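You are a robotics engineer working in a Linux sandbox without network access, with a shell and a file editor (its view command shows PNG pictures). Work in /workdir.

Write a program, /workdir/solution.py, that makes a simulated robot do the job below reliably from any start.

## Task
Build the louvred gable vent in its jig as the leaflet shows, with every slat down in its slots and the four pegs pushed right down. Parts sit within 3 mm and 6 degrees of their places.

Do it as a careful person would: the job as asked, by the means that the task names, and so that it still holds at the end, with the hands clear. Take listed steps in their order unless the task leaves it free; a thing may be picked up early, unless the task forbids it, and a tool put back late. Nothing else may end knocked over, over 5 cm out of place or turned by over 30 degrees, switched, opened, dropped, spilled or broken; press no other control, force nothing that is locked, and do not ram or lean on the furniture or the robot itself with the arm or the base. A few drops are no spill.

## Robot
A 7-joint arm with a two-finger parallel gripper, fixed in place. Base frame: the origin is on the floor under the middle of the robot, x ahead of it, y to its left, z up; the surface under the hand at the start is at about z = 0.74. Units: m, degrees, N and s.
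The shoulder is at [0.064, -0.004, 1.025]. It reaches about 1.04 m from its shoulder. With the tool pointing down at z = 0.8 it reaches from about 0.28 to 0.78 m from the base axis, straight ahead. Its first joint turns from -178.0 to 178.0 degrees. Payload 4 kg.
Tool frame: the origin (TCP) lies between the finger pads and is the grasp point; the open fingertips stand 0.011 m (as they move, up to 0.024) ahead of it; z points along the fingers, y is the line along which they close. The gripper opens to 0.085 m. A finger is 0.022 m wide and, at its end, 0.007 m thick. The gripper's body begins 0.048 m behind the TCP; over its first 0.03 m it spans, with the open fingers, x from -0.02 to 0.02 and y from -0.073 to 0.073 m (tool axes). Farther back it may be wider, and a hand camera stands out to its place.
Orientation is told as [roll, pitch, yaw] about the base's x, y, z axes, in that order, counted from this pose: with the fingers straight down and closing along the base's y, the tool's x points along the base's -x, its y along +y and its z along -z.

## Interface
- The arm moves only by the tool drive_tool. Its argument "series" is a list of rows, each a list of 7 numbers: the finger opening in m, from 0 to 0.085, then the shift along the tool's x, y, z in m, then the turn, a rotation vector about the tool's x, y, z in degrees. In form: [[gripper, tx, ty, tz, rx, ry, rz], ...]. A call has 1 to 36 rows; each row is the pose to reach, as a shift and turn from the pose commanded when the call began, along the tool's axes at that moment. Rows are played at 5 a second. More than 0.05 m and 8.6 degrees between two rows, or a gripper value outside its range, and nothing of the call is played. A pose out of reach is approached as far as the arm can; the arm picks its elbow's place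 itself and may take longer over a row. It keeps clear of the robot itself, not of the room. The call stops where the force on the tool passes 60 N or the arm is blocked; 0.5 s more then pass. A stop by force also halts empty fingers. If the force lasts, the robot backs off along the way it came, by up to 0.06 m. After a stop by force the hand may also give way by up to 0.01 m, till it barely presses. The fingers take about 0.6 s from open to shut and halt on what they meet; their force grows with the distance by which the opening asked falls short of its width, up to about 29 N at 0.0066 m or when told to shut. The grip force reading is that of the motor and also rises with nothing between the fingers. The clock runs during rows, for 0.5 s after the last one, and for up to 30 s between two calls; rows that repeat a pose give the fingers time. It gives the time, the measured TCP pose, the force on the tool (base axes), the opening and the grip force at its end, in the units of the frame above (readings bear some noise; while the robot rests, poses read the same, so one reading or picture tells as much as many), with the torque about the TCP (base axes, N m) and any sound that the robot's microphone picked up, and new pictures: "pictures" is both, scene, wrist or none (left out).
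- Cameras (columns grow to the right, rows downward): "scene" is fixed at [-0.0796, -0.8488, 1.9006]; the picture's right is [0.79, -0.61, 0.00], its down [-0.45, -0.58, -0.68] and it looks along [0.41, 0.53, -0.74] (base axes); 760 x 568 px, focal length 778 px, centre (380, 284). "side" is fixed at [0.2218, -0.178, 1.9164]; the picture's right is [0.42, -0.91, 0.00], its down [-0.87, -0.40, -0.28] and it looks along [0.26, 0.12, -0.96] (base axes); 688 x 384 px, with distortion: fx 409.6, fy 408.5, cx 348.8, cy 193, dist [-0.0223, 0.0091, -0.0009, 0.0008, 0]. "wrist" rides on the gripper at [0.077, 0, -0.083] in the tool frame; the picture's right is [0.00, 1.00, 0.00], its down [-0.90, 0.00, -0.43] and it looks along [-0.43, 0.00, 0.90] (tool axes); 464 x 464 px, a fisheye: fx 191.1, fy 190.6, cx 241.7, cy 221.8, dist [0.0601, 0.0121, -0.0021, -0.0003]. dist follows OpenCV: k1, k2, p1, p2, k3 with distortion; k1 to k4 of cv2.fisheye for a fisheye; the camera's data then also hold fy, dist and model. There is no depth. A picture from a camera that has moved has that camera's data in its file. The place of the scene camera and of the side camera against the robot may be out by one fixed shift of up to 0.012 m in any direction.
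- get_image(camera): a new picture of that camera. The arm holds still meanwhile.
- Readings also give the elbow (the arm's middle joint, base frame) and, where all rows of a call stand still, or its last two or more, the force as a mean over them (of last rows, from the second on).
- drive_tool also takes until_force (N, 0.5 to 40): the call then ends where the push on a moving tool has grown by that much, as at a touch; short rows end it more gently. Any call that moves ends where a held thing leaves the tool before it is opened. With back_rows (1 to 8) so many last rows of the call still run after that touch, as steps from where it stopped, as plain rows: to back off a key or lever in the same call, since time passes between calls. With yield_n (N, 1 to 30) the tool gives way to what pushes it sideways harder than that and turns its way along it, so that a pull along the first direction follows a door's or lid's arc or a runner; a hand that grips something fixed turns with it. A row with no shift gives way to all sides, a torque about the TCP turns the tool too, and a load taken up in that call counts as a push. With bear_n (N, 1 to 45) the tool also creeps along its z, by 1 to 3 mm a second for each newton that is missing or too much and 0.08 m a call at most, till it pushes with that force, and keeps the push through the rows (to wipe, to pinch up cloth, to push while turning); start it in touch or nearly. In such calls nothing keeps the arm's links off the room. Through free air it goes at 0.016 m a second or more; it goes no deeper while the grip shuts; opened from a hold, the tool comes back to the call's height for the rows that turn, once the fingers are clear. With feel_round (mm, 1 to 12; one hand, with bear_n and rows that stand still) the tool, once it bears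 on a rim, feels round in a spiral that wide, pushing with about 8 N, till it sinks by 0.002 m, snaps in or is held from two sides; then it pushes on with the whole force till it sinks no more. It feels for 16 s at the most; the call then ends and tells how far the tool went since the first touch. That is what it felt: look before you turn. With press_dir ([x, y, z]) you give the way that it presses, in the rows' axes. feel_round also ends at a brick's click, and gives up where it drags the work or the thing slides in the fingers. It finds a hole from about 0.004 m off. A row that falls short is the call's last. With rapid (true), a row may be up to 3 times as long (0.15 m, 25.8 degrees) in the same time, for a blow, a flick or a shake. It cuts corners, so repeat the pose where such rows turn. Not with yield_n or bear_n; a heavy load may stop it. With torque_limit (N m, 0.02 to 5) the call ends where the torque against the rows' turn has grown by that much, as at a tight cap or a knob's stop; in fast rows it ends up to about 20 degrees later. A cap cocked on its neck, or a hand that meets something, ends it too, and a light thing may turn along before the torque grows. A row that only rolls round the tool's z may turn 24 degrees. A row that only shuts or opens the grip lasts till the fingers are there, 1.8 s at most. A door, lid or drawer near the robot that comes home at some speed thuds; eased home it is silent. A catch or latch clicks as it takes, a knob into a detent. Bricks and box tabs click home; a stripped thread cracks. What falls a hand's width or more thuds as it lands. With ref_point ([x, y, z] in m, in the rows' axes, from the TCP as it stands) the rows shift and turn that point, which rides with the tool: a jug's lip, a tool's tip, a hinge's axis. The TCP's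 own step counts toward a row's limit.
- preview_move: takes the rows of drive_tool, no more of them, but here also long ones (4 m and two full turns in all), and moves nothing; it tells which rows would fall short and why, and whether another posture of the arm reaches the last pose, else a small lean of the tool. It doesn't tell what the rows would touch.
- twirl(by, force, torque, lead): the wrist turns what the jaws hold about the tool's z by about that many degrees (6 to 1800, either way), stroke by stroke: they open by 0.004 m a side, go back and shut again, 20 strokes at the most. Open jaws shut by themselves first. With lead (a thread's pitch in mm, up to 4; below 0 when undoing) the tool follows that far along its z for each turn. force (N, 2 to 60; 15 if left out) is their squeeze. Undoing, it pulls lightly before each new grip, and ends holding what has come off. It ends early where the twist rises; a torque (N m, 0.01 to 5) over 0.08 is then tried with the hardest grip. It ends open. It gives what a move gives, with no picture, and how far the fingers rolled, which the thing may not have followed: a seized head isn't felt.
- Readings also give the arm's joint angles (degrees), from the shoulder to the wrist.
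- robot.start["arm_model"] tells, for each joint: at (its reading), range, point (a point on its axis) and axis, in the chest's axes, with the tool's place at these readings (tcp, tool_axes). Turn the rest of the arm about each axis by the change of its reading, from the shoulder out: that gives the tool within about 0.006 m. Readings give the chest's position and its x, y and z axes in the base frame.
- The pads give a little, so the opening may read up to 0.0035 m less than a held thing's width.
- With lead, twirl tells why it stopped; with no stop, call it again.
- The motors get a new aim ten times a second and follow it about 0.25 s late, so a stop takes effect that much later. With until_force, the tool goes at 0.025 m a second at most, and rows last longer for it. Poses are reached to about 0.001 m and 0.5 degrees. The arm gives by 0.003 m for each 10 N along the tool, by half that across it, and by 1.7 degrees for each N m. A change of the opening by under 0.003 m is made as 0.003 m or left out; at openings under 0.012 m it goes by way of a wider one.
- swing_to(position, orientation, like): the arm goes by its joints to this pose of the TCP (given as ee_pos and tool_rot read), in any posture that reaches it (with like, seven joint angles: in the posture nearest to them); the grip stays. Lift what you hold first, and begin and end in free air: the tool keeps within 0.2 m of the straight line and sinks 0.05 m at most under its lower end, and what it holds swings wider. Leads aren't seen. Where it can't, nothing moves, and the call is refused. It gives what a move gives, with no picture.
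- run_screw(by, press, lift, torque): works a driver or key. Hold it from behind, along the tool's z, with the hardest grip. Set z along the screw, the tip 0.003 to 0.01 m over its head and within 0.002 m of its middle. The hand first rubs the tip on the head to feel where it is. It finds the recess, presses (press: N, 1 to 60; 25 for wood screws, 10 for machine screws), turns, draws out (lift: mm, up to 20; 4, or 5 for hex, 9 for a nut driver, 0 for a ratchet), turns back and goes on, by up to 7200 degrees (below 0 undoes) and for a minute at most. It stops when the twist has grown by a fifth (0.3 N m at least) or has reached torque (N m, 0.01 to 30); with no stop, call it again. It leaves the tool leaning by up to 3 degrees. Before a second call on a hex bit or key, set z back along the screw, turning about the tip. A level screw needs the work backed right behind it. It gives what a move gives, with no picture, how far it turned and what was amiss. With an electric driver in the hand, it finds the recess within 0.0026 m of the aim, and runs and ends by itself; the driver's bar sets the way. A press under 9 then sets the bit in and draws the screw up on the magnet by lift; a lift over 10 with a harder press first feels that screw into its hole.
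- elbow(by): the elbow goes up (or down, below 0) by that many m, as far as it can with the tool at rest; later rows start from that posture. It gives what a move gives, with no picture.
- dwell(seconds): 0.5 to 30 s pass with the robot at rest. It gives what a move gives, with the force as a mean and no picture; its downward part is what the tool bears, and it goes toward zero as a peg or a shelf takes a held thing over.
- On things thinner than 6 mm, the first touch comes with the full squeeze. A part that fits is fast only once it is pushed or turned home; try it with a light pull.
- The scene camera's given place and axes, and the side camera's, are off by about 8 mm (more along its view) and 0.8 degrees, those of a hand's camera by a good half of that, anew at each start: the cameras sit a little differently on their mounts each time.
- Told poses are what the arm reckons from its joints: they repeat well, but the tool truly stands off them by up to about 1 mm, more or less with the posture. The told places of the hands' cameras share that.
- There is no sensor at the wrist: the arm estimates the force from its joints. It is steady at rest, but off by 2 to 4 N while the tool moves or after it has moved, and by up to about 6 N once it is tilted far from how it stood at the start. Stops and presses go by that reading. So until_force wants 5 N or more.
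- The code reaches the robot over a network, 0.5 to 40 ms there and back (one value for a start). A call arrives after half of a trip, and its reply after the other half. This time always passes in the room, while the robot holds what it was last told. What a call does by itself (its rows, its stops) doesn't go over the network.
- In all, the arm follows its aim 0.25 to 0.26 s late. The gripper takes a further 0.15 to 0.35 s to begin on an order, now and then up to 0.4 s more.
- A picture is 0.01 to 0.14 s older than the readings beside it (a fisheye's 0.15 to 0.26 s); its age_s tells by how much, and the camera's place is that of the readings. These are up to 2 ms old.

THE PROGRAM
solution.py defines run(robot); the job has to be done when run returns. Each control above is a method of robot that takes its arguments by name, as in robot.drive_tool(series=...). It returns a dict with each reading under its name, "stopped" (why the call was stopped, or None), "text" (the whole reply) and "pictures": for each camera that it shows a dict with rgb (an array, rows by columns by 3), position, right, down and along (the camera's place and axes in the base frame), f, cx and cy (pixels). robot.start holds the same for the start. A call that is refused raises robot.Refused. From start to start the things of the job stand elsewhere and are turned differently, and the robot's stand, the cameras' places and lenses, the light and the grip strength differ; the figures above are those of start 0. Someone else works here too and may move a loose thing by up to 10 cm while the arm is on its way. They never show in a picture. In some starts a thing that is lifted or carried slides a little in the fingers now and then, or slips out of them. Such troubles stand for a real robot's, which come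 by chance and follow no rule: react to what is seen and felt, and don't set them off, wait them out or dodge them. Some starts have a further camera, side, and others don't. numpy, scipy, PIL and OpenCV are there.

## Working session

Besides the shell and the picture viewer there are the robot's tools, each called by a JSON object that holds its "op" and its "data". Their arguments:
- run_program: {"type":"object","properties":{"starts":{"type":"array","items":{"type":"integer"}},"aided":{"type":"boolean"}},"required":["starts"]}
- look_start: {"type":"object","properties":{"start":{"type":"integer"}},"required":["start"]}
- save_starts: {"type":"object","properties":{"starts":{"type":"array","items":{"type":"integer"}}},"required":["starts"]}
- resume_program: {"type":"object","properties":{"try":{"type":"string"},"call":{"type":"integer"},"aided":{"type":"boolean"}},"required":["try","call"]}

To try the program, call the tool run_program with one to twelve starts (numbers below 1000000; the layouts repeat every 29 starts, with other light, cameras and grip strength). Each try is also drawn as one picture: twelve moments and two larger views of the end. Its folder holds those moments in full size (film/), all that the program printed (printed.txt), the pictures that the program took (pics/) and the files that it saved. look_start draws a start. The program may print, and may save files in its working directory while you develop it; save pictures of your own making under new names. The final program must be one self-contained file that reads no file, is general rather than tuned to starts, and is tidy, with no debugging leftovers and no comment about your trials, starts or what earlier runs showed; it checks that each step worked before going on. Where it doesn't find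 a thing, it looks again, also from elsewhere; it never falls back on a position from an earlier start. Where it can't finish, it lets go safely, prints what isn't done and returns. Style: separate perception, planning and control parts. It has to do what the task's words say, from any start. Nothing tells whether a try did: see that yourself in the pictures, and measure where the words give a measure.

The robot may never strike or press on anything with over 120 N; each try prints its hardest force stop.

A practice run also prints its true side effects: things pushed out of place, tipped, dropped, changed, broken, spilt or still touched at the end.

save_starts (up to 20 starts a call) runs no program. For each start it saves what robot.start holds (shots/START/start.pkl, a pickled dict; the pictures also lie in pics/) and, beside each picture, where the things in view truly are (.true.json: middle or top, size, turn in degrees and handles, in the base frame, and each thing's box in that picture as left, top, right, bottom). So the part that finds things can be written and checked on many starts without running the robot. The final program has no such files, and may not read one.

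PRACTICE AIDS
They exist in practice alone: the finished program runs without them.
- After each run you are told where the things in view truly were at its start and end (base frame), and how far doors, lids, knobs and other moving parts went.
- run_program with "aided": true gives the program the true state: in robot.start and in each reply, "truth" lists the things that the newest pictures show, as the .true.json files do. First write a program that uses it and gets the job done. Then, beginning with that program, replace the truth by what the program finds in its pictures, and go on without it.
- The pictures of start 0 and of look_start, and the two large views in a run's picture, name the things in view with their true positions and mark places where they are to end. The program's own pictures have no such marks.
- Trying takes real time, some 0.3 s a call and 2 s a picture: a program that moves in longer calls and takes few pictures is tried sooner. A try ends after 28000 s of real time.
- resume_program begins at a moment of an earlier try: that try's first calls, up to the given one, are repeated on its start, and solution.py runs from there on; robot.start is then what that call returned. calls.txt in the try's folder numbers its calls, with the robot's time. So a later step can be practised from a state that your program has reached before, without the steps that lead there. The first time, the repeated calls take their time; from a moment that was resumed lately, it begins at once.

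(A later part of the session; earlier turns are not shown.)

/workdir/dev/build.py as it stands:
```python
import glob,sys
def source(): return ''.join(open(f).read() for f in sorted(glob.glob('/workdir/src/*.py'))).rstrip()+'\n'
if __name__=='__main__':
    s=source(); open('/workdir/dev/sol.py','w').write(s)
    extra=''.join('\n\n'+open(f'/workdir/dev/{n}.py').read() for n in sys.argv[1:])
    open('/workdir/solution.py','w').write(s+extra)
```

```bash
cd /workdir; cat src/35*.py src/40*.py
```

```text
class Seat:
    """Where a part belongs: midway between two anchors on bodies that are already in the jig."""

    def __init__(self, label, shape, anchors, lips=(), secure=16, up=Z):
        self.label, self.shape, self.anchors, self.up = label, shape, anchors, up
        self.lips = np.multiply(lips, MM)       # how far out the part is where it may catch
        self.secure = secure * MM               # how far out it may be let go
        self.travel = max(self.lips, default=0.0)

    @property
    def pose(self):
        first, second = (apply(body.pose, np.multiply(point, MM)) for body, point in self.anchors)
        along = unit(second - first)
        across = unit(np.cross(self.up, along))
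        return pose_from_axes((first + second) / 2, along, across, np.cross(along, across))

    def backed_out(self, pose, by):
        return shift(*by * self.up) @ pose


class Parking(Seat):
    """A seat for a part that is to rest as a body rests, on the table or in its holder."""

    def __init__(self, body):
        lips = [(body.holder.highest - body.lowest) / MM] if body.holder else []
        super().__init__("parking place", body.shape, (), lips)
        self.body = body

    @property
    def pose(self):
        return self.body.pose


def seats(bench):
    """The seats in the leaflet's order; each is worked out once the parts before it are in."""
    jig, back = bench.jig, bench.seated[0]
    yield Seat("front jamb", FRONT_JAMB, [(jig, (x, -JAMB_Y, BOARD + 25)) for x in (-164, 164)], [13.7], 3.5)
    front = bench.seated[-1]
    for number, x in enumerate(SLOT_XS, 1):
        anchors = [(jamb, x * X + 1.5 * SLOT_UP) for jamb in (front, back)]
        yield Seat(f"slat {number}", SLAT, anchors, [62], 45, jig.pose[:3, :3] @ SLOT_UP)
    for number, x in enumerate((RAIL_X, -RAIL_X), 1):
        yield Seat(f"rail {number}", RAIL, [(jamb, x * X) for jamb in (front, back)], [50, 25], 3.5)
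    rails = bench.seated[-1], bench.seated[-2]
    for number, y in enumerate((JAMB_Y, -JAMB_Y), 1):
        yield Seat(f"cover strip {number}", STRIP, [(rail, (y, 0, 32.5)) for rail in rails])
    for number, (strip, x) in enumerate(itertools.product(bench.seated[-2:], (RAIL_X, -RAIL_X)), 1):
        yield Seat(f"peg {number}", PEG, [(strip, (x + step, 0, -15)) for step in (-1, 1)], [60], 45)


# Ways to hold each part: the attitude in which it rests, the best pitch of the tool, depths of the
# fingertips below its top and offsets along it (mm, the best first).
GRIPS = {FRONT_JAMB: [(attitude, 15, (22,), (0, 20, -20, -40)) for attitude in (UPRIGHT, turn(180 * Z))],
         RAIL: [(UPRIGHT, 10, (20, 16), (0, -20, 20, -40))],
         STRIP: [(UPRIGHT, 5, (13.5,), (0, 30, -30, -60))],
         SLAT: [(UPRIGHT, 0, (20, 16), (0, -20, -40)), (ON_SIDE, 0, (7,), (0, -20, 20))],
         PEG: [(UPRIGHT, 0, (17.5,), (0,)), (TIP_AHEAD, 50, (11,), (-25,))]}
HALF_TURNS = [UPRIGHT] + [turn(180 * axis) for axis in (Z, X, Y)]
SYMMETRIES = {FRONT_JAMB: HALF_TURNS[:1], RAIL: HALF_TURNS[:2], STRIP: HALF_TURNS, SLAT: HALF_TURNS,
              PEG: [turn(angle * Z) for angle in range(0, 360, 15)]}

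Hold = collections.namedtuple("Hold", "cost pose width attitude")
Grasp = collections.namedtuple("Grasp", "cost hold taken opening seated short")


@functools.lru_cache(maxsize=None)
def holds(shape):
    """Tool poses in a part's frame by which it can be held, the best first."""
    found = []
    for attitude, best_pitch, depths, offsets in GRIPS[shape]:
        _, width, height = np.ptp(apply(attitude, shape.corners), axis=0)
        for pitch, depth, along in itertools.product(range(0, 61, 5), depths, offsets):
            tips = (along * MM, 0, height / 2 - depth * MM + 0.0115 * np.sin(np.radians(pitch)))
            cost = abs(pitch - best_pitch) / 25 + abs(along - offsets[0]) / 40 + (depths[0] - depth) / 6
            if abs(pitch - best_pitch) <= 45:
                found.append(Hold(cost, inverse(attitude) @ fingers_at(tips, pitch, width), width, attitude))
    return sorted(found, key=lambda hold: hold.cost)


def way_out(pose, up):
    """The way along which open fingers come off a part: upwards, but square to their closing."""
    free = up - (up @ pose[:3, 1]) * pose[:3, 1]
    return unit(free) if np.linalg.norm(free) > 0.5 else -pose[:3, 2]


def pose_cost(kinematics, pose, opening, obstacles, *ways):
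    """How awkward and how tight it is for the hand to be at a pose, and to go some ways from it."""
    poses = [pose] + [shift(*share * way) @ pose for way in ways for share in (1, 0.3)]
    strain = max(kinematics.strain(pose) for pose in poses) if pose[2, 2] < -0.4 else np.inf
    if strain == np.inf or hand_at(pose, opening).lowest < TABLE_Z + 0.0005:
        return np.inf
    room = min(clearance(hand_at(pose, opening), obstacles, 0.006) for pose in poses)
    return strain + (0.006 - room) / 0.003 if room > 0.001 else np.inf


def cheapest(options, cost):
    """The cheapest of (extra cost, option) pairs, as (whole cost, option)."""
    best = np.inf, None
    for extra, option in sorted(options, key=lambda pair: pair[0]):
        if extra < best[0]:
            best = min(best, (extra + cost(*option), option), key=lambda pair: pair[0])
    return best


def plan_grasp(kinematics, part, seat, obstacles):
    """The best grasp that serves both to take a part and to seat it; or None."""
    def taking(spin, opening):
        pose = part.pose @ spin @ hold.pose
        return pose_cost(kinematics, pose, opening, obstacles, 0.05 * way_out(pose, Z))

    def seating(spin, short):
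        pose = seat.backed_out(goal @ spin @ hold.pose, short)
        return pose_cost(kinematics, pose, hold.width + RELEASE, obstacles,
                         (seat.travel + 0.025 - short) * seat.up, 0.04 * way_out(pose, seat.up))

    best, goal, spins = None, seat.pose, SYMMETRIES[part.shape]
    shorts = [short for short in (0, 0.01, 0.02, 0.03, 0.042) if short == 0 or short < seat.secure > 0.03]
    for hold in holds(part.shape):
        if best and hold.cost >= best.cost:
            break
        facing_up = [spin for spin in spins if (part.pose @ spin @ inverse(hold.attitude))[2, 2] > 0.6]
        take, taken = cheapest([((0.01 - slack) * 100, (spin, hold.width + 2 * slack))
                                for spin in facing_up for slack in (0.01, 0.007, 0.004)], taking)
        if take < np.inf:
            put, seated = cheapest([(short * 50, (spin, short)) for spin in spins for short in shorts], seating)
            if hold.cost + take + put < (best.cost if best else np.inf):
                best = Grasp(hold.cost + take + put, hold, *taken, *seated)
    return best


def plan_choice(kinematics, bench, seat):
    """The part to take for a seat, with its grasp; or None. A part that has gone astray comes first."""
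    plans = [(part, plan_grasp(kinematics, part, seat, bench.bodies(part))) for part in bench.parts(seat.shape)]
    return min((plan for plan in plans if plan[1]), key=lambda plan: (not plan[0].astray, plan[1].cost), default=None)


def plan_press(kinematics, seat, obstacles, tool):
    """The tool pose, turned little from a given one, with shut fingertips on a seated part; or None."""
    tops = [seat.pose @ spin @ fingers_at(seat.shape.high * Z, pitch, 0.0, 0.01)
            for spin in SYMMETRIES[seat.shape] for pitch in range(0, 46, 5)]
    options = [(angle_between(top, tool) / 60 + (1 + top[:3, 2] @ seat.up) * 10, (top,))
               for top in tops if top[:3, 2] @ seat.up < 0]
    cost, option = cheapest(options, lambda top: pose_cost(kinematics, top, 0.0, obstacles, 0.06 * seat.up))
    return option[0] if cost < np.inf else None


def plan_rake(kinematics, part, seat, obstacles):
    """Tool poses that draw a flat part sideways into reach with the open fingers; or None."""
    outward = part.pose[:3, 1] * np.sign(part.pose[:3, 1] @ (part.centre - kinematics.shoulder))
    frame = on_table(*part.centre[:2], heading(outward))
    for pull in np.arange(0.02, 0.22, 0.025) if part.highest < TABLE_Z + 0.02 else ():
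        drawn = Body(part.shape, shift(*-pull * outward) @ part.pose)
        if clearance(drawn, obstacles) < 0.03:
            return None
        if plan_grasp(kinematics, drawn, seat, obstacles):
            for pitch in (25, 35, 45, 55):
                beyond = part.shape.high[1] + 0.008 + 0.012 * np.tan(np.radians(pitch))
                start = frame @ fingers_at((beyond, 0, 0.003), pitch, WIDE, 0.0115)
                poses = [start, shift(*-(pull + 0.028) * outward) @ start]
                if all(pose_cost(kinematics, pose, WIDE, obstacles, 0.05 * Z) < 0.5 for pose in poses):
                    return poses
    return None


def plan_clearing(kinematics, bench, seat):
    """A part to park elsewhere, since it is in the way or lies awkwardly, its grasp and the place; or None."""
    for part, frame in itertools.product(bench.parts(RAIL) + bench.parts(STRIP), bench.vacated):
        parked, = placed([resting(part.shape)], frame)
        after = copy.copy(bench)
        after.loose = [parked if body is part else body for body in bench.loose]
        if clearance(parked, bench.bodies(part)) > 0.015 and plan_choice(kinematics, after, seat):
            grasp = plan_grasp(kinematics, part, Parking(parked), bench.bodies(part))
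            if grasp:
                return part, grasp, Parking(parked)
    return None


def plan_view(kinematics, position, bearing=None):
    """An easy tool pose with the camera near a position, leaning outwards as far as needed; or None."""
    outward = unit((position - kinematics.shoulder) * [1, 1, 0])
    options = []
    for pitch, back, swing in itertools.product((0, 10, 20, 30), (0, 0.04, 0.08, 0.14, -0.05), (0, -20, 20, -45, 45)):
        facing = swing + (heading(outward) if bearing is None else bearing)
        pose = viewpoint(position - back * outward, facing, pitch)
        options.append((2 * kinematics.strain(pose) + pitch / 30 + abs(back) / 0.05 + abs(swing) / 30, pose))
    cost, pose = min(options, key=lambda option: option[0])
    return pose if cost < np.inf else None


def wiggle(seat, goal, start, end, reach=0.0012):
    """Tool poses that work a part inwards from one depth to another, shaking it to all sides."""
    frame, poses = seat.pose, []
    spin = 0 if seat.shape is PEG else 0.7 * np.degrees(reach / seat.shape.high[0])
    for row, share in enumerate(np.linspace(0, 1, 34)):
        size = min(1, 3 * share, 8 * (1 - share))
        x, y, angle = size * np.sin(row * np.array([0.55, 0.95, 0.7]))
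        offset = frame @ shift(reach * x, reach * y) @ turn(spin * angle * Z) @ inverse(frame)
        poses.append(seat.backed_out(offset @ goal, start + share * (end - start)))
    return poses


# ----------------------------------------------------------------------------------------------
# Control
# ----------------------------------------------------------------------------------------------

class Trouble(Exception):
    """A step didn't work out."""


class Slipped(Trouble):
    """The held part has left the fingers."""


class Arm:
    """Moves the tool through poses in the base frame, and takes pictures."""

    def __init__(self, robot):
        self.robot, self.kinematics, self.eye = robot, Kinematics(robot.start), Eye()
        self.reading = robot.start
        self.aim = self.pose        # the commanded pose, from which rows count
        self.grip = min(WIDE, self.reading["opening"])
        self.holding = 0.0          # the width of what is held

    @property
    def pose(self):
        return tool_pose(self.reading)

    @property
    def opening(self):
        return self.reading["opening"]

    def play(self, poses, touching=False, **options):
        """Plays poses as rows of one call; tells whether all of them were reached."""
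        start, length = self.aim, distance_between(self.aim, poses[-1])
        steps = [inverse(start) @ pose for pose in poses]
        rows = [[float(v) for v in (self.grip, *step[:3, 3], *rotation_vector(step))] for step in steps]
        self.reading = self.robot.drive_tool(series=rows, **options)
        miss = (poses[-1] - self.pose)[:3, 3]
        arrived = not self.reading["stopped"] and (touching or np.linalg.norm(miss) < 0.004 + length / 50)
        if not arrived:
            way = [blend(a, b, share) for a, b in zip([start] + poses, poses) for share in np.linspace(0, 1, 11)]
            nearest = min(way, key=lambda pose: distance_between(pose, self.pose))
            self.aim = nearest if distance_between(nearest, self.pose) < 0.003 else self.pose
        elif touching or length < 0.001:
            self.aim = poses[-1]
        else:       # after a short move a miss is mostly scatter, after a long one it is drift
            self.aim = shift(*miss * 0.6 / (1 + (length / 0.08) ** 2)) @ self.pose
        if self.opening < self.holding - 0.0035:
            self.holding = 0.0
            raise Slipped("it slipped out of the fingers")
        return arrived

    def follow(self, poses, step=0.035, swing=7.0, **options):
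        """Goes through poses in straight lines, at most a step and a swing in each row."""
        rows, last = [], self.aim
        for pose in poses:
            count = 1 + int(max(distance_between(last, pose) / step, angle_between(last, pose) / swing))
            rows += [blend(last, pose, (k + 1) / count) for k in range(count)]
            last = pose
        while rows:
            part = list(itertools.takewhile(lambda pose: angle_between(self.aim, pose) < 150, rows[:36]))
            rows = rows[len(part):]
            if not self.play(part, **options):
                return False
        return True

    def swing(self, pose):
        """Goes to a pose by the joints, into the posture with the elbow up."""
        self.reading = self.robot.swing_to(position=[float(v) for v in pose[:3, 3]],
                                           orientation=[float(v) for v in tool_angles(pose)],
                                           like=[float(v) for v in self.kinematics.joints(pose)])
        self.aim = self.pose

        if abs(opening - self.grip) > 0.001:
            self.grip, self.holding = opening, 0.0
            self.play([self.aim] * 3)

    def look(self):
        """A view from where the arm stands, once it is at rest."""
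        self.play([self.aim], pictures="wrist")
        return View(self.reading["pictures"]["wrist"], self.opening, self.eye)
```

```bash
cd /workdir; cat src/50*.py; cat dev/x_dev.py
```

```text
class Scout:
    """Takes the hand over the table, and keeps the bench up to date from what its camera sees."""

    # Places of the camera in the jig's frame: (x, y, z, bearing) for the jig, (x, y) for the kit.
    JIG_SPOTS = ((0.1, -0.03, 0.27, 0), (0, -0.06, 0.3, 90), (-0.1, -0.03, 0.27, 180),
                 (-0.13, 0, 0.21, 165), (0, 0.03, 0.21, 90), (0.13, 0, 0.21, 15))
    KIT_SPOTS = (((0.3, -0.1), (0.55, -0.05), (0.33, 0.08), (0, -0.2), (-0.3, -0.12), (-0.3, 0.08), (-0.5, 0.03)),
                 ((-0.5, -0.15), (-0.4, 0), (-0.15, -0.2), (0.15, -0.2), (0.42, 0), (0.5, -0.2), (0.55, 0.1)))

    def __init__(self, arm, bench):
        self.arm, self.bench = arm, bench
        self.fresh = []     # bodies that the last look around has borne out

    def travel(self, goal, load=None):
        arm = self.arm
        poses = route(arm.kinematics, arm.aim, goal, arm.opening, load, self.bench.bodies())
        if poses is None:
            raise Trouble("there is no free way for the arm")
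        if not arm.follow(poses):
            raise Trouble("the arm was stopped on its way")

    def view_from(self, position, bearing=None):
        """A list with the view from about a position; empty if the arm can't get there."""
        pose = plan_view(self.arm.kinematics, np.asarray(position), bearing)
        if pose is None or clearance(hand_at(pose, WIDE), self.bench.bodies()) < 0.02:
            return []
        self.travel(pose)
        self.arm.set_grip(WIDE)
        return [self.arm.look()]

    def survey_jig(self):
        """Looks round the arm till it finds the jig; gives the views taken."""
        arm, views = self.arm, []
        axis = arm.kinematics.shoulder * [1, 1, 0]
        for azimuth in (25, -25, 75, -75, 125, -125, -50, 0, 50):
            position = axis + apply(turn(azimuth * Z), (0.56, 0, TABLE_Z + 0.43))
            if not views:
                arm.swing(viewpoint(position, azimuth))
            views += self.view_from(position)
            arm.eye.balance(views)
            frame = find_jig(views[-2:], axis + apply(turn(azimuth * Z), 0.3 * X), 0.75) if len(views) > 1 else None
            if frame is not None:
                close = [view for *spot, bearing in self.JIG_SPOTS
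                         for view in self.view_from(apply(frame, spot), heading(frame[:3, 0]) + bearing)]
                if self.bench.find_jig(views, close, frame, arm.eye):
                    return views + close
        raise Trouble("the jig is not to be seen")

    def survey_kit(self, views):
        """Looks all over the table for what is missing."""
        jig = self.bench.jig
        for spots in self.KIT_SPOTS:
            views = views + [view for spot in spots for view in self.view_from(apply(jig.pose, (*spot, 0.3)))]
            if self.bench.search(views, jig.centre, 0.8):
                break

    def look_around(self, middle):
        """Checks the things about a place, and looks for any that have gone."""
        views = [view for x, y in ((0.08, 0), (0, 0.08), (-0.08, 0), (0, -0.08))
                 for view in self.view_from((middle[0] + x, middle[1] + y, TABLE_Z + 0.24))]
        self.bench.review(views, middle)
        if not self.bench.search(views, middle, 0.35):
            self.survey_kit(views)
        self.fresh = self.bench.near(middle)

    def confirm(self, views, body):
        if not self.bench.confirm(views, body) and body not in self.fresh:
            raise Trouble("it is not where it was")

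    def inspect(self, part, bearing=None):
        """Makes sure from above that a part, or its holder, still is in its place; gives the views."""
        views = self.view_from((*part.centre[:2], part.highest + 0.17), bearing)
        self.confirm(views, part.holder or part)
        return views


class Builder:
    """Surveys the table, then takes the parts one by one and seats them."""

    def __init__(self, robot):
        self.arm, self.bench = Arm(robot), Bench()
        self.scout, self.kinematics = Scout(self.arm, self.bench), self.arm.kinematics
        self.held = self.origin = self.grasp = None     # the part in the hand, as it lay, and how it is held
        self.doubt = None                               # a place about which things may have moved
        self.step = "finding the kit"

    def build(self):
        self.scout.survey_kit(self.scout.survey_jig())
        for seat in seats(self.bench):
            self.step = seat.label
            self.install(seat)

    def install(self, seat):
        """Brings a part into a seat; after a trouble it takes stock and tries again."""
        reason, self.scout.fresh = "no part can be taken for it", []
        for _ in range(7):
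            try:
                self.take_stock()
                choice = plan_choice(self.kinematics, self.bench, seat)
                if choice is None:
                    self.make_way(seat)
                    continue
                self.take(*choice, seat)
                self.put(seat, self.grasp.seated, self.grasp.short)
                return self.check(seat)
            except Trouble as trouble:
                reason = str(trouble)
        raise Trouble(reason)

    def take_stock(self):
        """Empties the hand, and finds out where things are after a trouble."""
        if self.held and self.arm.holding:
            self.park(Parking(self.origin))
        if self.held:
            self.doubt = (self.arm.pose @ self.held.pose)[:3, 3]
            self.bench.stray(self.origin, False)
            self.held = None
        if self.doubt is not None:
            self.scout.look_around(self.doubt)
            self.doubt = None

    def make_way(self, seat):
        """Draws a part into reach, or moves another out of its way, or else has the table searched."""
        bench = self.bench
        for part in bench.parts(seat.shape):
            poses = plan_rake(self.kinematics, part, seat, bench.bodies(part))
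            if poses:
                return self.rake(part, *poses)
        clearing = plan_clearing(self.kinematics, bench, seat)
        if clearing:
            self.take(*clearing)
            self.park(clearing[-1], self.grasp.seated)
        else:
            self.doubt = (bench.parts(seat.shape) + [bench.jig])[0].centre

    def rake(self, part, start, end):
        arm = self.arm
        self.doubt, before = part.centre, part.centre.copy()
        self.scout.inspect(part)
        start, end = (shift(*part.centre - before) @ pose for pose in (start, end))
        self.scout.travel(raised(start, 0.04))
        if arm.follow([start], step=0.005, until_force=8):
            self.doubt = part.centre + (end - start)[:3, 3] / 2
            arm.follow([end], step=0.005, until_force=15)
        arm.follow([raised(blend(arm.aim, start, 0.05), 0.03)], step=0.01)

    def take(self, part, grasp, seat):
        """Takes a part and lifts it off."""
        arm, bench, hold = self.arm, self.bench, grasp.hold

        def grip_pose():
            return part.pose @ grasp.taken @ hold.pose

        self.doubt = part.centre
        views = self.scout.inspect(part, heading(grip_pose()[:3, 0]))
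        away = way_out(grip_pose(), Z)
        arm.set_grip(grasp.opening)
        self.scout.travel(shift(*0.04 * away) @ grip_pose())
        self.scout.confirm(views + [arm.look()], part)
        arm.follow([shift(*0.03 * away) @ grip_pose(), grip_pose()], step=0.005, until_force=8)
        if distance_between(arm.pose, grip_pose()) < 0.003:
            arm.set_grip(0.0)
        if not -0.004 < arm.opening - hold.width < 0.002:
            arm.set_grip(grasp.opening)
            arm.follow([shift(*0.04 * away) @ arm.aim], step=0.01)
            raise Trouble("the fingers missed it")
        view = arm.look()
        bench.pick(part)
        part.pose = part.pose @ grasp.taken
        self.held, self.origin, self.grasp, self.doubt = in_hand(view, part, hold.pose, bench.bodies()), part, grasp, None
        arm.holding = arm.opening
        lift = (seat.travel + 0.01) * seat.up if distance_between(part.pose, seat.pose) < 0.03 else 0.03 * Z
        if not arm.follow([shift(*lift) @ arm.aim], step=0.01, until_force=20):
            raise Trouble("it is stuck")

    def aim(self, seat, spin):
        """Looks at the held part and its seat; gives the told tool pose that puts it there."""
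        view = self.arm.look()
        if self.held.shape not in SMALL:
            locate_held(view, self.held, self.bench.bodies())
        self.bench.sight(view, self.held, PINCHED)
        return seat.pose @ spin @ inverse(self.held.pose) @ inverse(view.slack)

    def put(self, seat, spin, short):
        """Puts the held part in a seat, lets go, and draws the hand off."""
        arm = self.arm
        goal = seat.pose @ spin @ inverse(self.held.pose)
        self.scout.travel(seat.backed_out(goal, seat.travel + 0.025), self.held)
        goal = self.aim(seat, spin)
        for _ in range(4):
            arm.follow([seat.backed_out(goal, seat.travel + (0.016 if seat.shape in SMALL else 0.008))], step=0.01)
            goal = self.aim(seat, spin)
            try:
                if self.insert(seat, goal, short) < seat.secure:
                    break
            except Slipped:     # it may have dropped into its seat; the check will tell
                break
        else:
            arm.follow([seat.backed_out(goal, seat.travel + 0.025)], step=0.01)
            raise Trouble("it doesn't go in")
        arm.set_grip(self.grasp.hold.width + RELEASE)
        self.held = None
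        arm.follow([shift(*0.04 * way_out(arm.aim, seat.up)) @ arm.aim], step=0.01)

    def park(self, parking, spin=UPRIGHT):
        self.put(parking, spin, 0.0)
        self.bench.loose.append(parking.body)

    def insert(self, seat, goal, short):
        """Works the held part in, as far as it goes or till it is short by some way; tells how far out it is."""
        arm = self.arm

        def height():
            return float((arm.pose - goal)[:3, 3] @ seat.up)

        def work_in(start):
            arm.play(wiggle(seat, goal, start, start - 0.004), touching=True)
            return height() < start - 0.0015

        for lip in seat.lips:
            if height() > lip - 0.002:
                free = arm.follow([seat.backed_out(goal, lip - 0.001)], step=0.003, until_force=8, touching=True)
                if not work_in((lip if free else height()) - 0.001):
                    return height()
        for _ in range(3):
            arm.follow([seat.backed_out(goal, short or -0.012)], step=0.0025, until_force=10, touching=True)
            if height() < max(short + 0.002, min(seat.secure, 0.016)) or not work_in(height() - 0.001):
                break
        return height()

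    def press(self, seat):
        """Pushes a part home with the shut fingertips; tells how far it then stands out."""
        arm = self.arm
        top = plan_press(self.kinematics, seat, self.bench.bodies(), arm.aim)
        if top is None:
            raise Trouble("it can't be pushed home")
        arm.set_grip(0.0)
        self.scout.travel(seat.backed_out(top, seat.secure + 0.005))
        for force in (22 if seat.shape is PEG else 10, 35):
            arm.follow([seat.backed_out(top, -0.015)], step=0.002, until_force=force, touching=True)
            height = float((arm.pose - top)[:3, 3] @ seat.up)
            arm.follow([seat.backed_out(top, max(height, 0) + 0.02)], step=0.01)
            if height < 0.002:
                break
        return height

    def check(self, seat):
        """Makes sure that the part just put in is home: by touch if it is small, else by sight."""
        part = Body(seat.shape, seat.pose, LEANING)
        if seat.shape in SMALL:
            part.pose = seat.backed_out(seat.pose, self.press(seat))
            there = (part.pose - seat.pose)[:3, 3] @ seat.up > -0.004
        else:
            there = self.bench.sight(self.arm.look(), part, RELEASED) > 0.6
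        if there and distance_between(part.pose, seat.pose) < 0.0025 and angle_between(part.pose, seat.pose) < 1.5:
            self.bench.seated.append(Body(seat.shape, seat.pose))
            return
        self.doubt = part.centre
        self.bench.stray(part, there)
        raise Trouble("it doesn't sit in its place")

    def stand_clear(self):
        """Puts back whatever is in the hand, and lifts the hand off the work."""
        arm = self.arm
        with contextlib.suppress(Trouble):
            if arm.holding:
                self.park(Parking(self.origin))
        with contextlib.suppress(Trouble):
            if arm.holding:
                arm.follow([raised(arm.aim, TABLE_Z - arm.aim[2, 3])], step=0.005, until_force=8, touching=True)
                arm.set_grip(self.grasp.hold.width + RELEASE)
        arm.follow([raised(arm.aim, 0.1)])


def run(robot):
    builder = Builder(robot)
    try:
        builder.build()
    except (Trouble, robot.Refused) as trouble:
        print(f"Not done: {builder.step} and all steps after it, because {trouble}.")
    builder.stand_clear()
import pickle, traceback, time
np.set_printoptions(suppress=True, precision=2, linewidth=200)
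_log = open('notes.txt', 'w'); _calls = [0]; _views = []; _last = {}
def pp(T): return f'[{T[0,3]*1000:.1f} {T[1,3]*1000:.1f} {T[2,3]*1000:.1f} h{heading(T[:3,0]):.2f} t{np.degrees(np.arccos(np.clip(T[2,2],-1,1))):.2f}]'
def pv(T): return '[%.1f %.1f %.1f | %.2f %.2f %.2f]' % (*T[:3,3]*1000, *rotation_vector(T))
def note(*a):
    print(f'c{_calls[0]} v{len(_views)-1}', *[('%.3g' % x if isinstance(x, (float, np.floating)) else x) for x in a], file=_log, flush=True)
class Spy:
    def __init__(self, robot): self.robot, self.start, self.Refused, self.f = robot, robot.start, robot.Refused, open('trace.txt', 'w')
    def __getattr__(self, name):
        def call(**k):
            r = getattr(self.robot, name)(**k); _calls[0] += 1
            print(_calls[0], name, {a: (np.round(b[-1], 4).tolist(), len(b)) if a == 'series' else b for a, b in k.items()}, '->', r['text'].replace('\n', '; ')[:900], file=self.f, flush=True)
            return r
        return call
def wrap(owner, name):
    def deco(f):
        old = globals()[name] if owner is None else getattr(owner, name)
        new = lambda *a, **k: f(old, *a, **k)
        if owner is None: globals()[name] = new
        else: setattr(owner, name, new)
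    return deco
_builder = []
@wrap(Arm, 'look')
def _(old, self):
    v = old(self); b = _builder[0]
    rec = dict(pic=self.reading['pictures']['wrist'], opening=self.opening, eye=self.eye.pose, cast=self.eye.cast, call=_calls[0], truth=self.reading.get('truth'),
               bodies=[(x.shape.name, x.pose, x.held) for x in b.bench.bodies() + ([b.held] if b.held else [])])
    pickle.dump(rec, open(f'view{len(_views):03d}.pkl', 'wb')); _views.append(0)
    return v
@wrap(Builder, '__init__')
def _(old, self, robot): old(self, Spy(robot)); _builder.append(self)
@wrap(None, 'edge_support')
def _(old, *a, **k): _last['s'] = old(*a, **k); return _last['s']
@wrap(Trouble, '__init__')
def _(old, self, *a): old(self, *a); note('TROUBLE', *a, '|', _builder[0].arm.reading.get('stopped'))
@wrap(Bench, 'find_jig')
def _(old, self, views, close, frame, eye):
    r = old(self, views, close, frame, eye); note('jig', r, r and pp(self.jig.pose), r and credit(close, [self.jig, self.seated[0]], []), (eye.pose - CAMERA_MOUNT)[:3, 3] / MM); return r
@wrap(Bench, 'confirm')
def _(old, self, views, body):
    p = body.pose; r = old(self, views, body); note('  confirm', body.shape.name, len(views), _last['s'], pv(inverse(p) @ body.pose) if r else 'NO'); return r
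@wrap(None, 'find_group')
def _(old, views, group, *a):
    r = old(views, group, *a); note('  find_group', group[0].shape.name, len(group), r[0], r[1] and pp(r[1][0].pose)); return r
@wrap(None, 'find_part')
def _(old, views, part, *a):
    r = old(views, part, *a)
    if part.pose[0, 3]: note('  find_part', part.shape.name, r[0], r[1] and pp(r[1][0].pose), 'last', pp(part.pose))
    return r
@wrap(Builder, 'take')
def _(old, self, part, g, seat):
    note(seat.label, part.shape.name, pp(part.pose), 'cost', g.cost, 'hold', pv(g.hold.pose), g.opening, g.short); old(self, part, g, seat)
    note('  held', self.arm.opening, pv(g.hold.pose @ self.held.pose))
@wrap(Builder, 'rake')
def _(old, self, part, a, b): note('RAKE', pp(part.pose), pp(a), pp(b)); old(self, part, a, b)
@wrap(Builder, 'aim')
def _(old, self, seat, spin):
    p = self.held.pose; r = old(self, seat, spin); note('  aim', _last['s'], pv(inverse(p) @ self.held.pose)); return r
@wrap(Builder, 'insert')
def _(old, self, *a): r = old(self, *a); note('  down', r / MM, self.arm.reading['force']); return r
@wrap(Builder, 'press')
def _(old, self, *a): r = old(self, *a); note('  pressed', r / MM); return r
@wrap(Bench, 'sight')
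def _(old, self, view, part, spread):
    p = part.pose; r = old(self, view, part, spread)
    if not part.held: note('  seated', r, pv(inverse(p) @ part.pose))
    return r
@wrap(None, 'run')
def _(old, robot):
    try: old(robot)
    except Exception: note(traceback.format_exc()); print(traceback.format_exc().splitlines()[-1])
    import resource; note('end', _builder[0].arm.reading['clock'], time.process_time(), 'MB', resource.getrusage(resource.RUSAGE_SELF).ru_maxrss // 1024)
```

```bash
cd /workdir/dev; python3 build.py x_dev; sed -n 235,296p ../src/10_models.py; sed -n 1,90p ../src/20_perception.py
```

```text
    @property
    def lowest(self):
        return float(apply(self.pose, self.shape.shell)[:, 2].min())

    @property
    def highest(self):
        return float(apply(self.pose, self.shape.shell)[:, 2].max())


def resting(shape, attitude=np.eye(4), x=0.0, y=0.0, z=0.0, freedom=LYING):
    """A body on a level surface, at a place given in millimetres."""
    return Body(shape, shift(x * MM, y * MM, z * MM - Body(shape, attitude).lowest) @ attitude, freedom)


def placed(group, frame):
    return [Body(body.shape, frame @ body.pose, body.freedom) for body in group]


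def on_table(x, y, angle):
    return shift(x, y, TABLE_Z) @ turn(angle * Z)


def distances_to_boxes(points, boxes):
    outside = np.maximum(boxes[:, None, 0] - points, points - boxes[:, None, 1])
    return np.linalg.norm(np.maximum(outside, 0), axis=2) + np.minimum(outside.max(axis=2), 0)


def gap(first, second, enough):
    """The distance between two bodies, told no higher than what is enough."""
    least = enough
    for one, other in ((first, second), (second, first)):
        points = apply(inverse(other.pose) @ one.pose, one.shape.shell)
        near = ((points > other.shape.low - enough) & (points < other.shape.high + enough)).all(axis=1)
        if near.any():
            least = min(least, distances_to_boxes(points[near], other.shape.boxes).min())
    return float(least)


def clearance(body, obstacles, enough=0.05):
    """The least distance from a body to the obstacles."""
    corners = apply(body.pose, body.shape.corners)
    low, high = corners.min(axis=0) - enough, corners.max(axis=0) + enough
    least = enough
    for other in obstacles:
        corners = apply(other.pose, other.shape.corners)
        if (corners.min(axis=0) < high).all() and (corners.max(axis=0) > low).all():
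            least = min(least, gap(body, other, enough))
    return least


UPRIGHT, ON_SIDE, TIP_AHEAD = np.eye(4), turn(90 * X), turn(-90 * Y)
FALLEN = {FRONT_JAMB: [ON_SIDE, inverse(ON_SIDE)], RAIL: [ON_SIDE], STRIP: [], SLAT: [ON_SIDE], PEG: [TIP_AHEAD]}

# The kit as it is laid out: groups of bodies, each with the one that rests on the table first.
JIG_GROUP = [Body(JIG, np.eye(4)), Body(BACK_JAMB, BACK_SEAT)]
KIT = [[resting(FRONT_JAMB)],
       [resting(SLAT_RACK)] + [resting(SLAT, y=y, z=8, freedom=IN_RACK) for y in range(-90, 91, 36)],
       [resting(PEG_BLOCK)] + [resting(PEG, x=x, z=8, freedom=IN_HOLE) for x in range(-54, 55, 36)],
       [resting(STRIP)], [resting(RAIL)], [resting(STRIP)], [resting(RAIL)]]


# ----------------------------------------------------------------------------------------------
# Perception
# ----------------------------------------------------------------------------------------------

FIELD_RADIUS = 224      # of the fisheye's picture, in pixels
FIELD_ROWS = 336        # below this row the picture shows only the hand
TONE = 1.6              # edges lie truest in pictures raised to this power
PROFILE = np.arange(-12, 12.01, 0.5)


def hidden_by(boxes, points, eye):
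    """Which points some box hides from the eye; all in the boxes' frame."""
    rays = eye - points
    rays[np.abs(rays) < 1e-9] = 1e-9
    near = (boxes[:, None, 0] + 0.0006 - points) / rays
    far = (boxes[:, None, 1] - 0.0006 - points) / rays
    enter, leave = np.minimum(near, far).max(axis=2), np.maximum(near, far).min(axis=2)
    return ((enter < leave) & (leave > 0) & (enter < 1)).any(axis=0)


class Eye:
    """The wrist camera's true place on its mount and its colour cast; shared by all its pictures."""

    def __init__(self):
        self.pose, self.cast = CAMERA_MOUNT.copy(), np.zeros(3)

    def balance(self, views):
        """Takes the cast from the table, the coolest large surface in the views."""
        logs = np.vstack([view.logs[view.area > 0] for view in views])
        logs = logs[(logs[:, 1] > np.median(logs[:, 1])) & (logs.max(axis=1) < np.log(250))]
        warmth = logs[:, 0] - logs[:, 2]
        cool = logs[warmth < np.percentile(warmth, 30)]
        self.cast = np.median(cool - cool[:, 1:2], axis=0)


class View:
    """A picture of the wrist camera, with the pose from which it was taken."""

    def __init__(self, picture, opening, eye):
        self.rgb, self.opening, self.eye = picture["rgb"][:FIELD_ROWS].copy(), opening, eye
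        self.focal = np.array([picture["f"], picture["fy"]])
        self.middle = np.array([picture["cx"], picture["cy"]])
        self.distortion = np.asarray(picture["dist"])
        told = pose_from_axes(*(picture[key] for key in ("position", "right", "down", "along")))
        self.told_tool = told @ inverse(CAMERA_MOUNT)
        self.slack = np.eye(4)      # true tool pose against the told one
        self.toned = (255 * (self.rgb / 255.0) ** TONE).astype(np.float32)
        self.logs = np.log(cv2.GaussianBlur(self.rgb.astype(np.float32), (0, 0), 0.7) + 10)
        self.area = self.open_area()

    @property
    def tool(self):
        return self.told_tool @ self.slack

    @property
    def camera(self):
        return self.tool @ self.eye.pose

    def pose_of(self, body):
        return self.tool @ body.pose if body.held else body.pose

    def pixels(self, points, camera=None):
        local = apply(inverse(self.camera if camera is None else camera), points)
        radius = np.hypot(local[..., 0], local[..., 1]) + 1e-12
        angle = np.minimum(np.arctan2(radius, local[..., 2]), 1.5)
        scale = angle * np.polyval([*self.distortion[::-1], 1], angle ** 2) / radius
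        return self.middle + self.focal * local[..., :2] * scale[..., None]

    def open_area(self):
        """A mask of the pixels that show the room rather than the hand or the lens's rim."""
        mask = np.zeros(self.rgb.shape[:2], np.uint8)
        cv2.circle(mask, tuple(int(v) for v in self.middle), FIELD_RADIUS, 1, -1)
        mask[:3] = mask[-3:] = mask[:, :3] = mask[:, -3:] = 0
        steps = np.array(list(itertools.product((0, 0.5, 1), repeat=3)))
        for low, high in np.array(hand_boxes(self.opening)[:-1]) * MM:
            low = np.maximum(low, (-1, -1, -0.085))
            points = self.pixels(low + steps * (high - low), self.eye.pose)
            hull = cv2.convexHull(np.round(points).astype(np.int32))
            cv2.fillConvexPoly(mask, hull, 0)
        return cv2.erode(mask, np.ones((5, 5), np.uint8))

    def colours(self):
        """How much each pixel looks like wood of any kind, and like red wood, from 0 to 1."""
        red, green, blue = np.moveaxis(self.logs - self.eye.cast, -1, 0)
        glare = 0.1 * np.clip((self.logs[..., 0] - np.log(245)) * 12, 0, 1)
        levels = {"wood": red - blue + glare - 0.1, "red": red - green + glare - 0.24}
        return {name: np.clip(level / 0.1, 0, 1).astype(np.float32) for name, level in levels.items()}

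    def silhouette(self, bodies):
```

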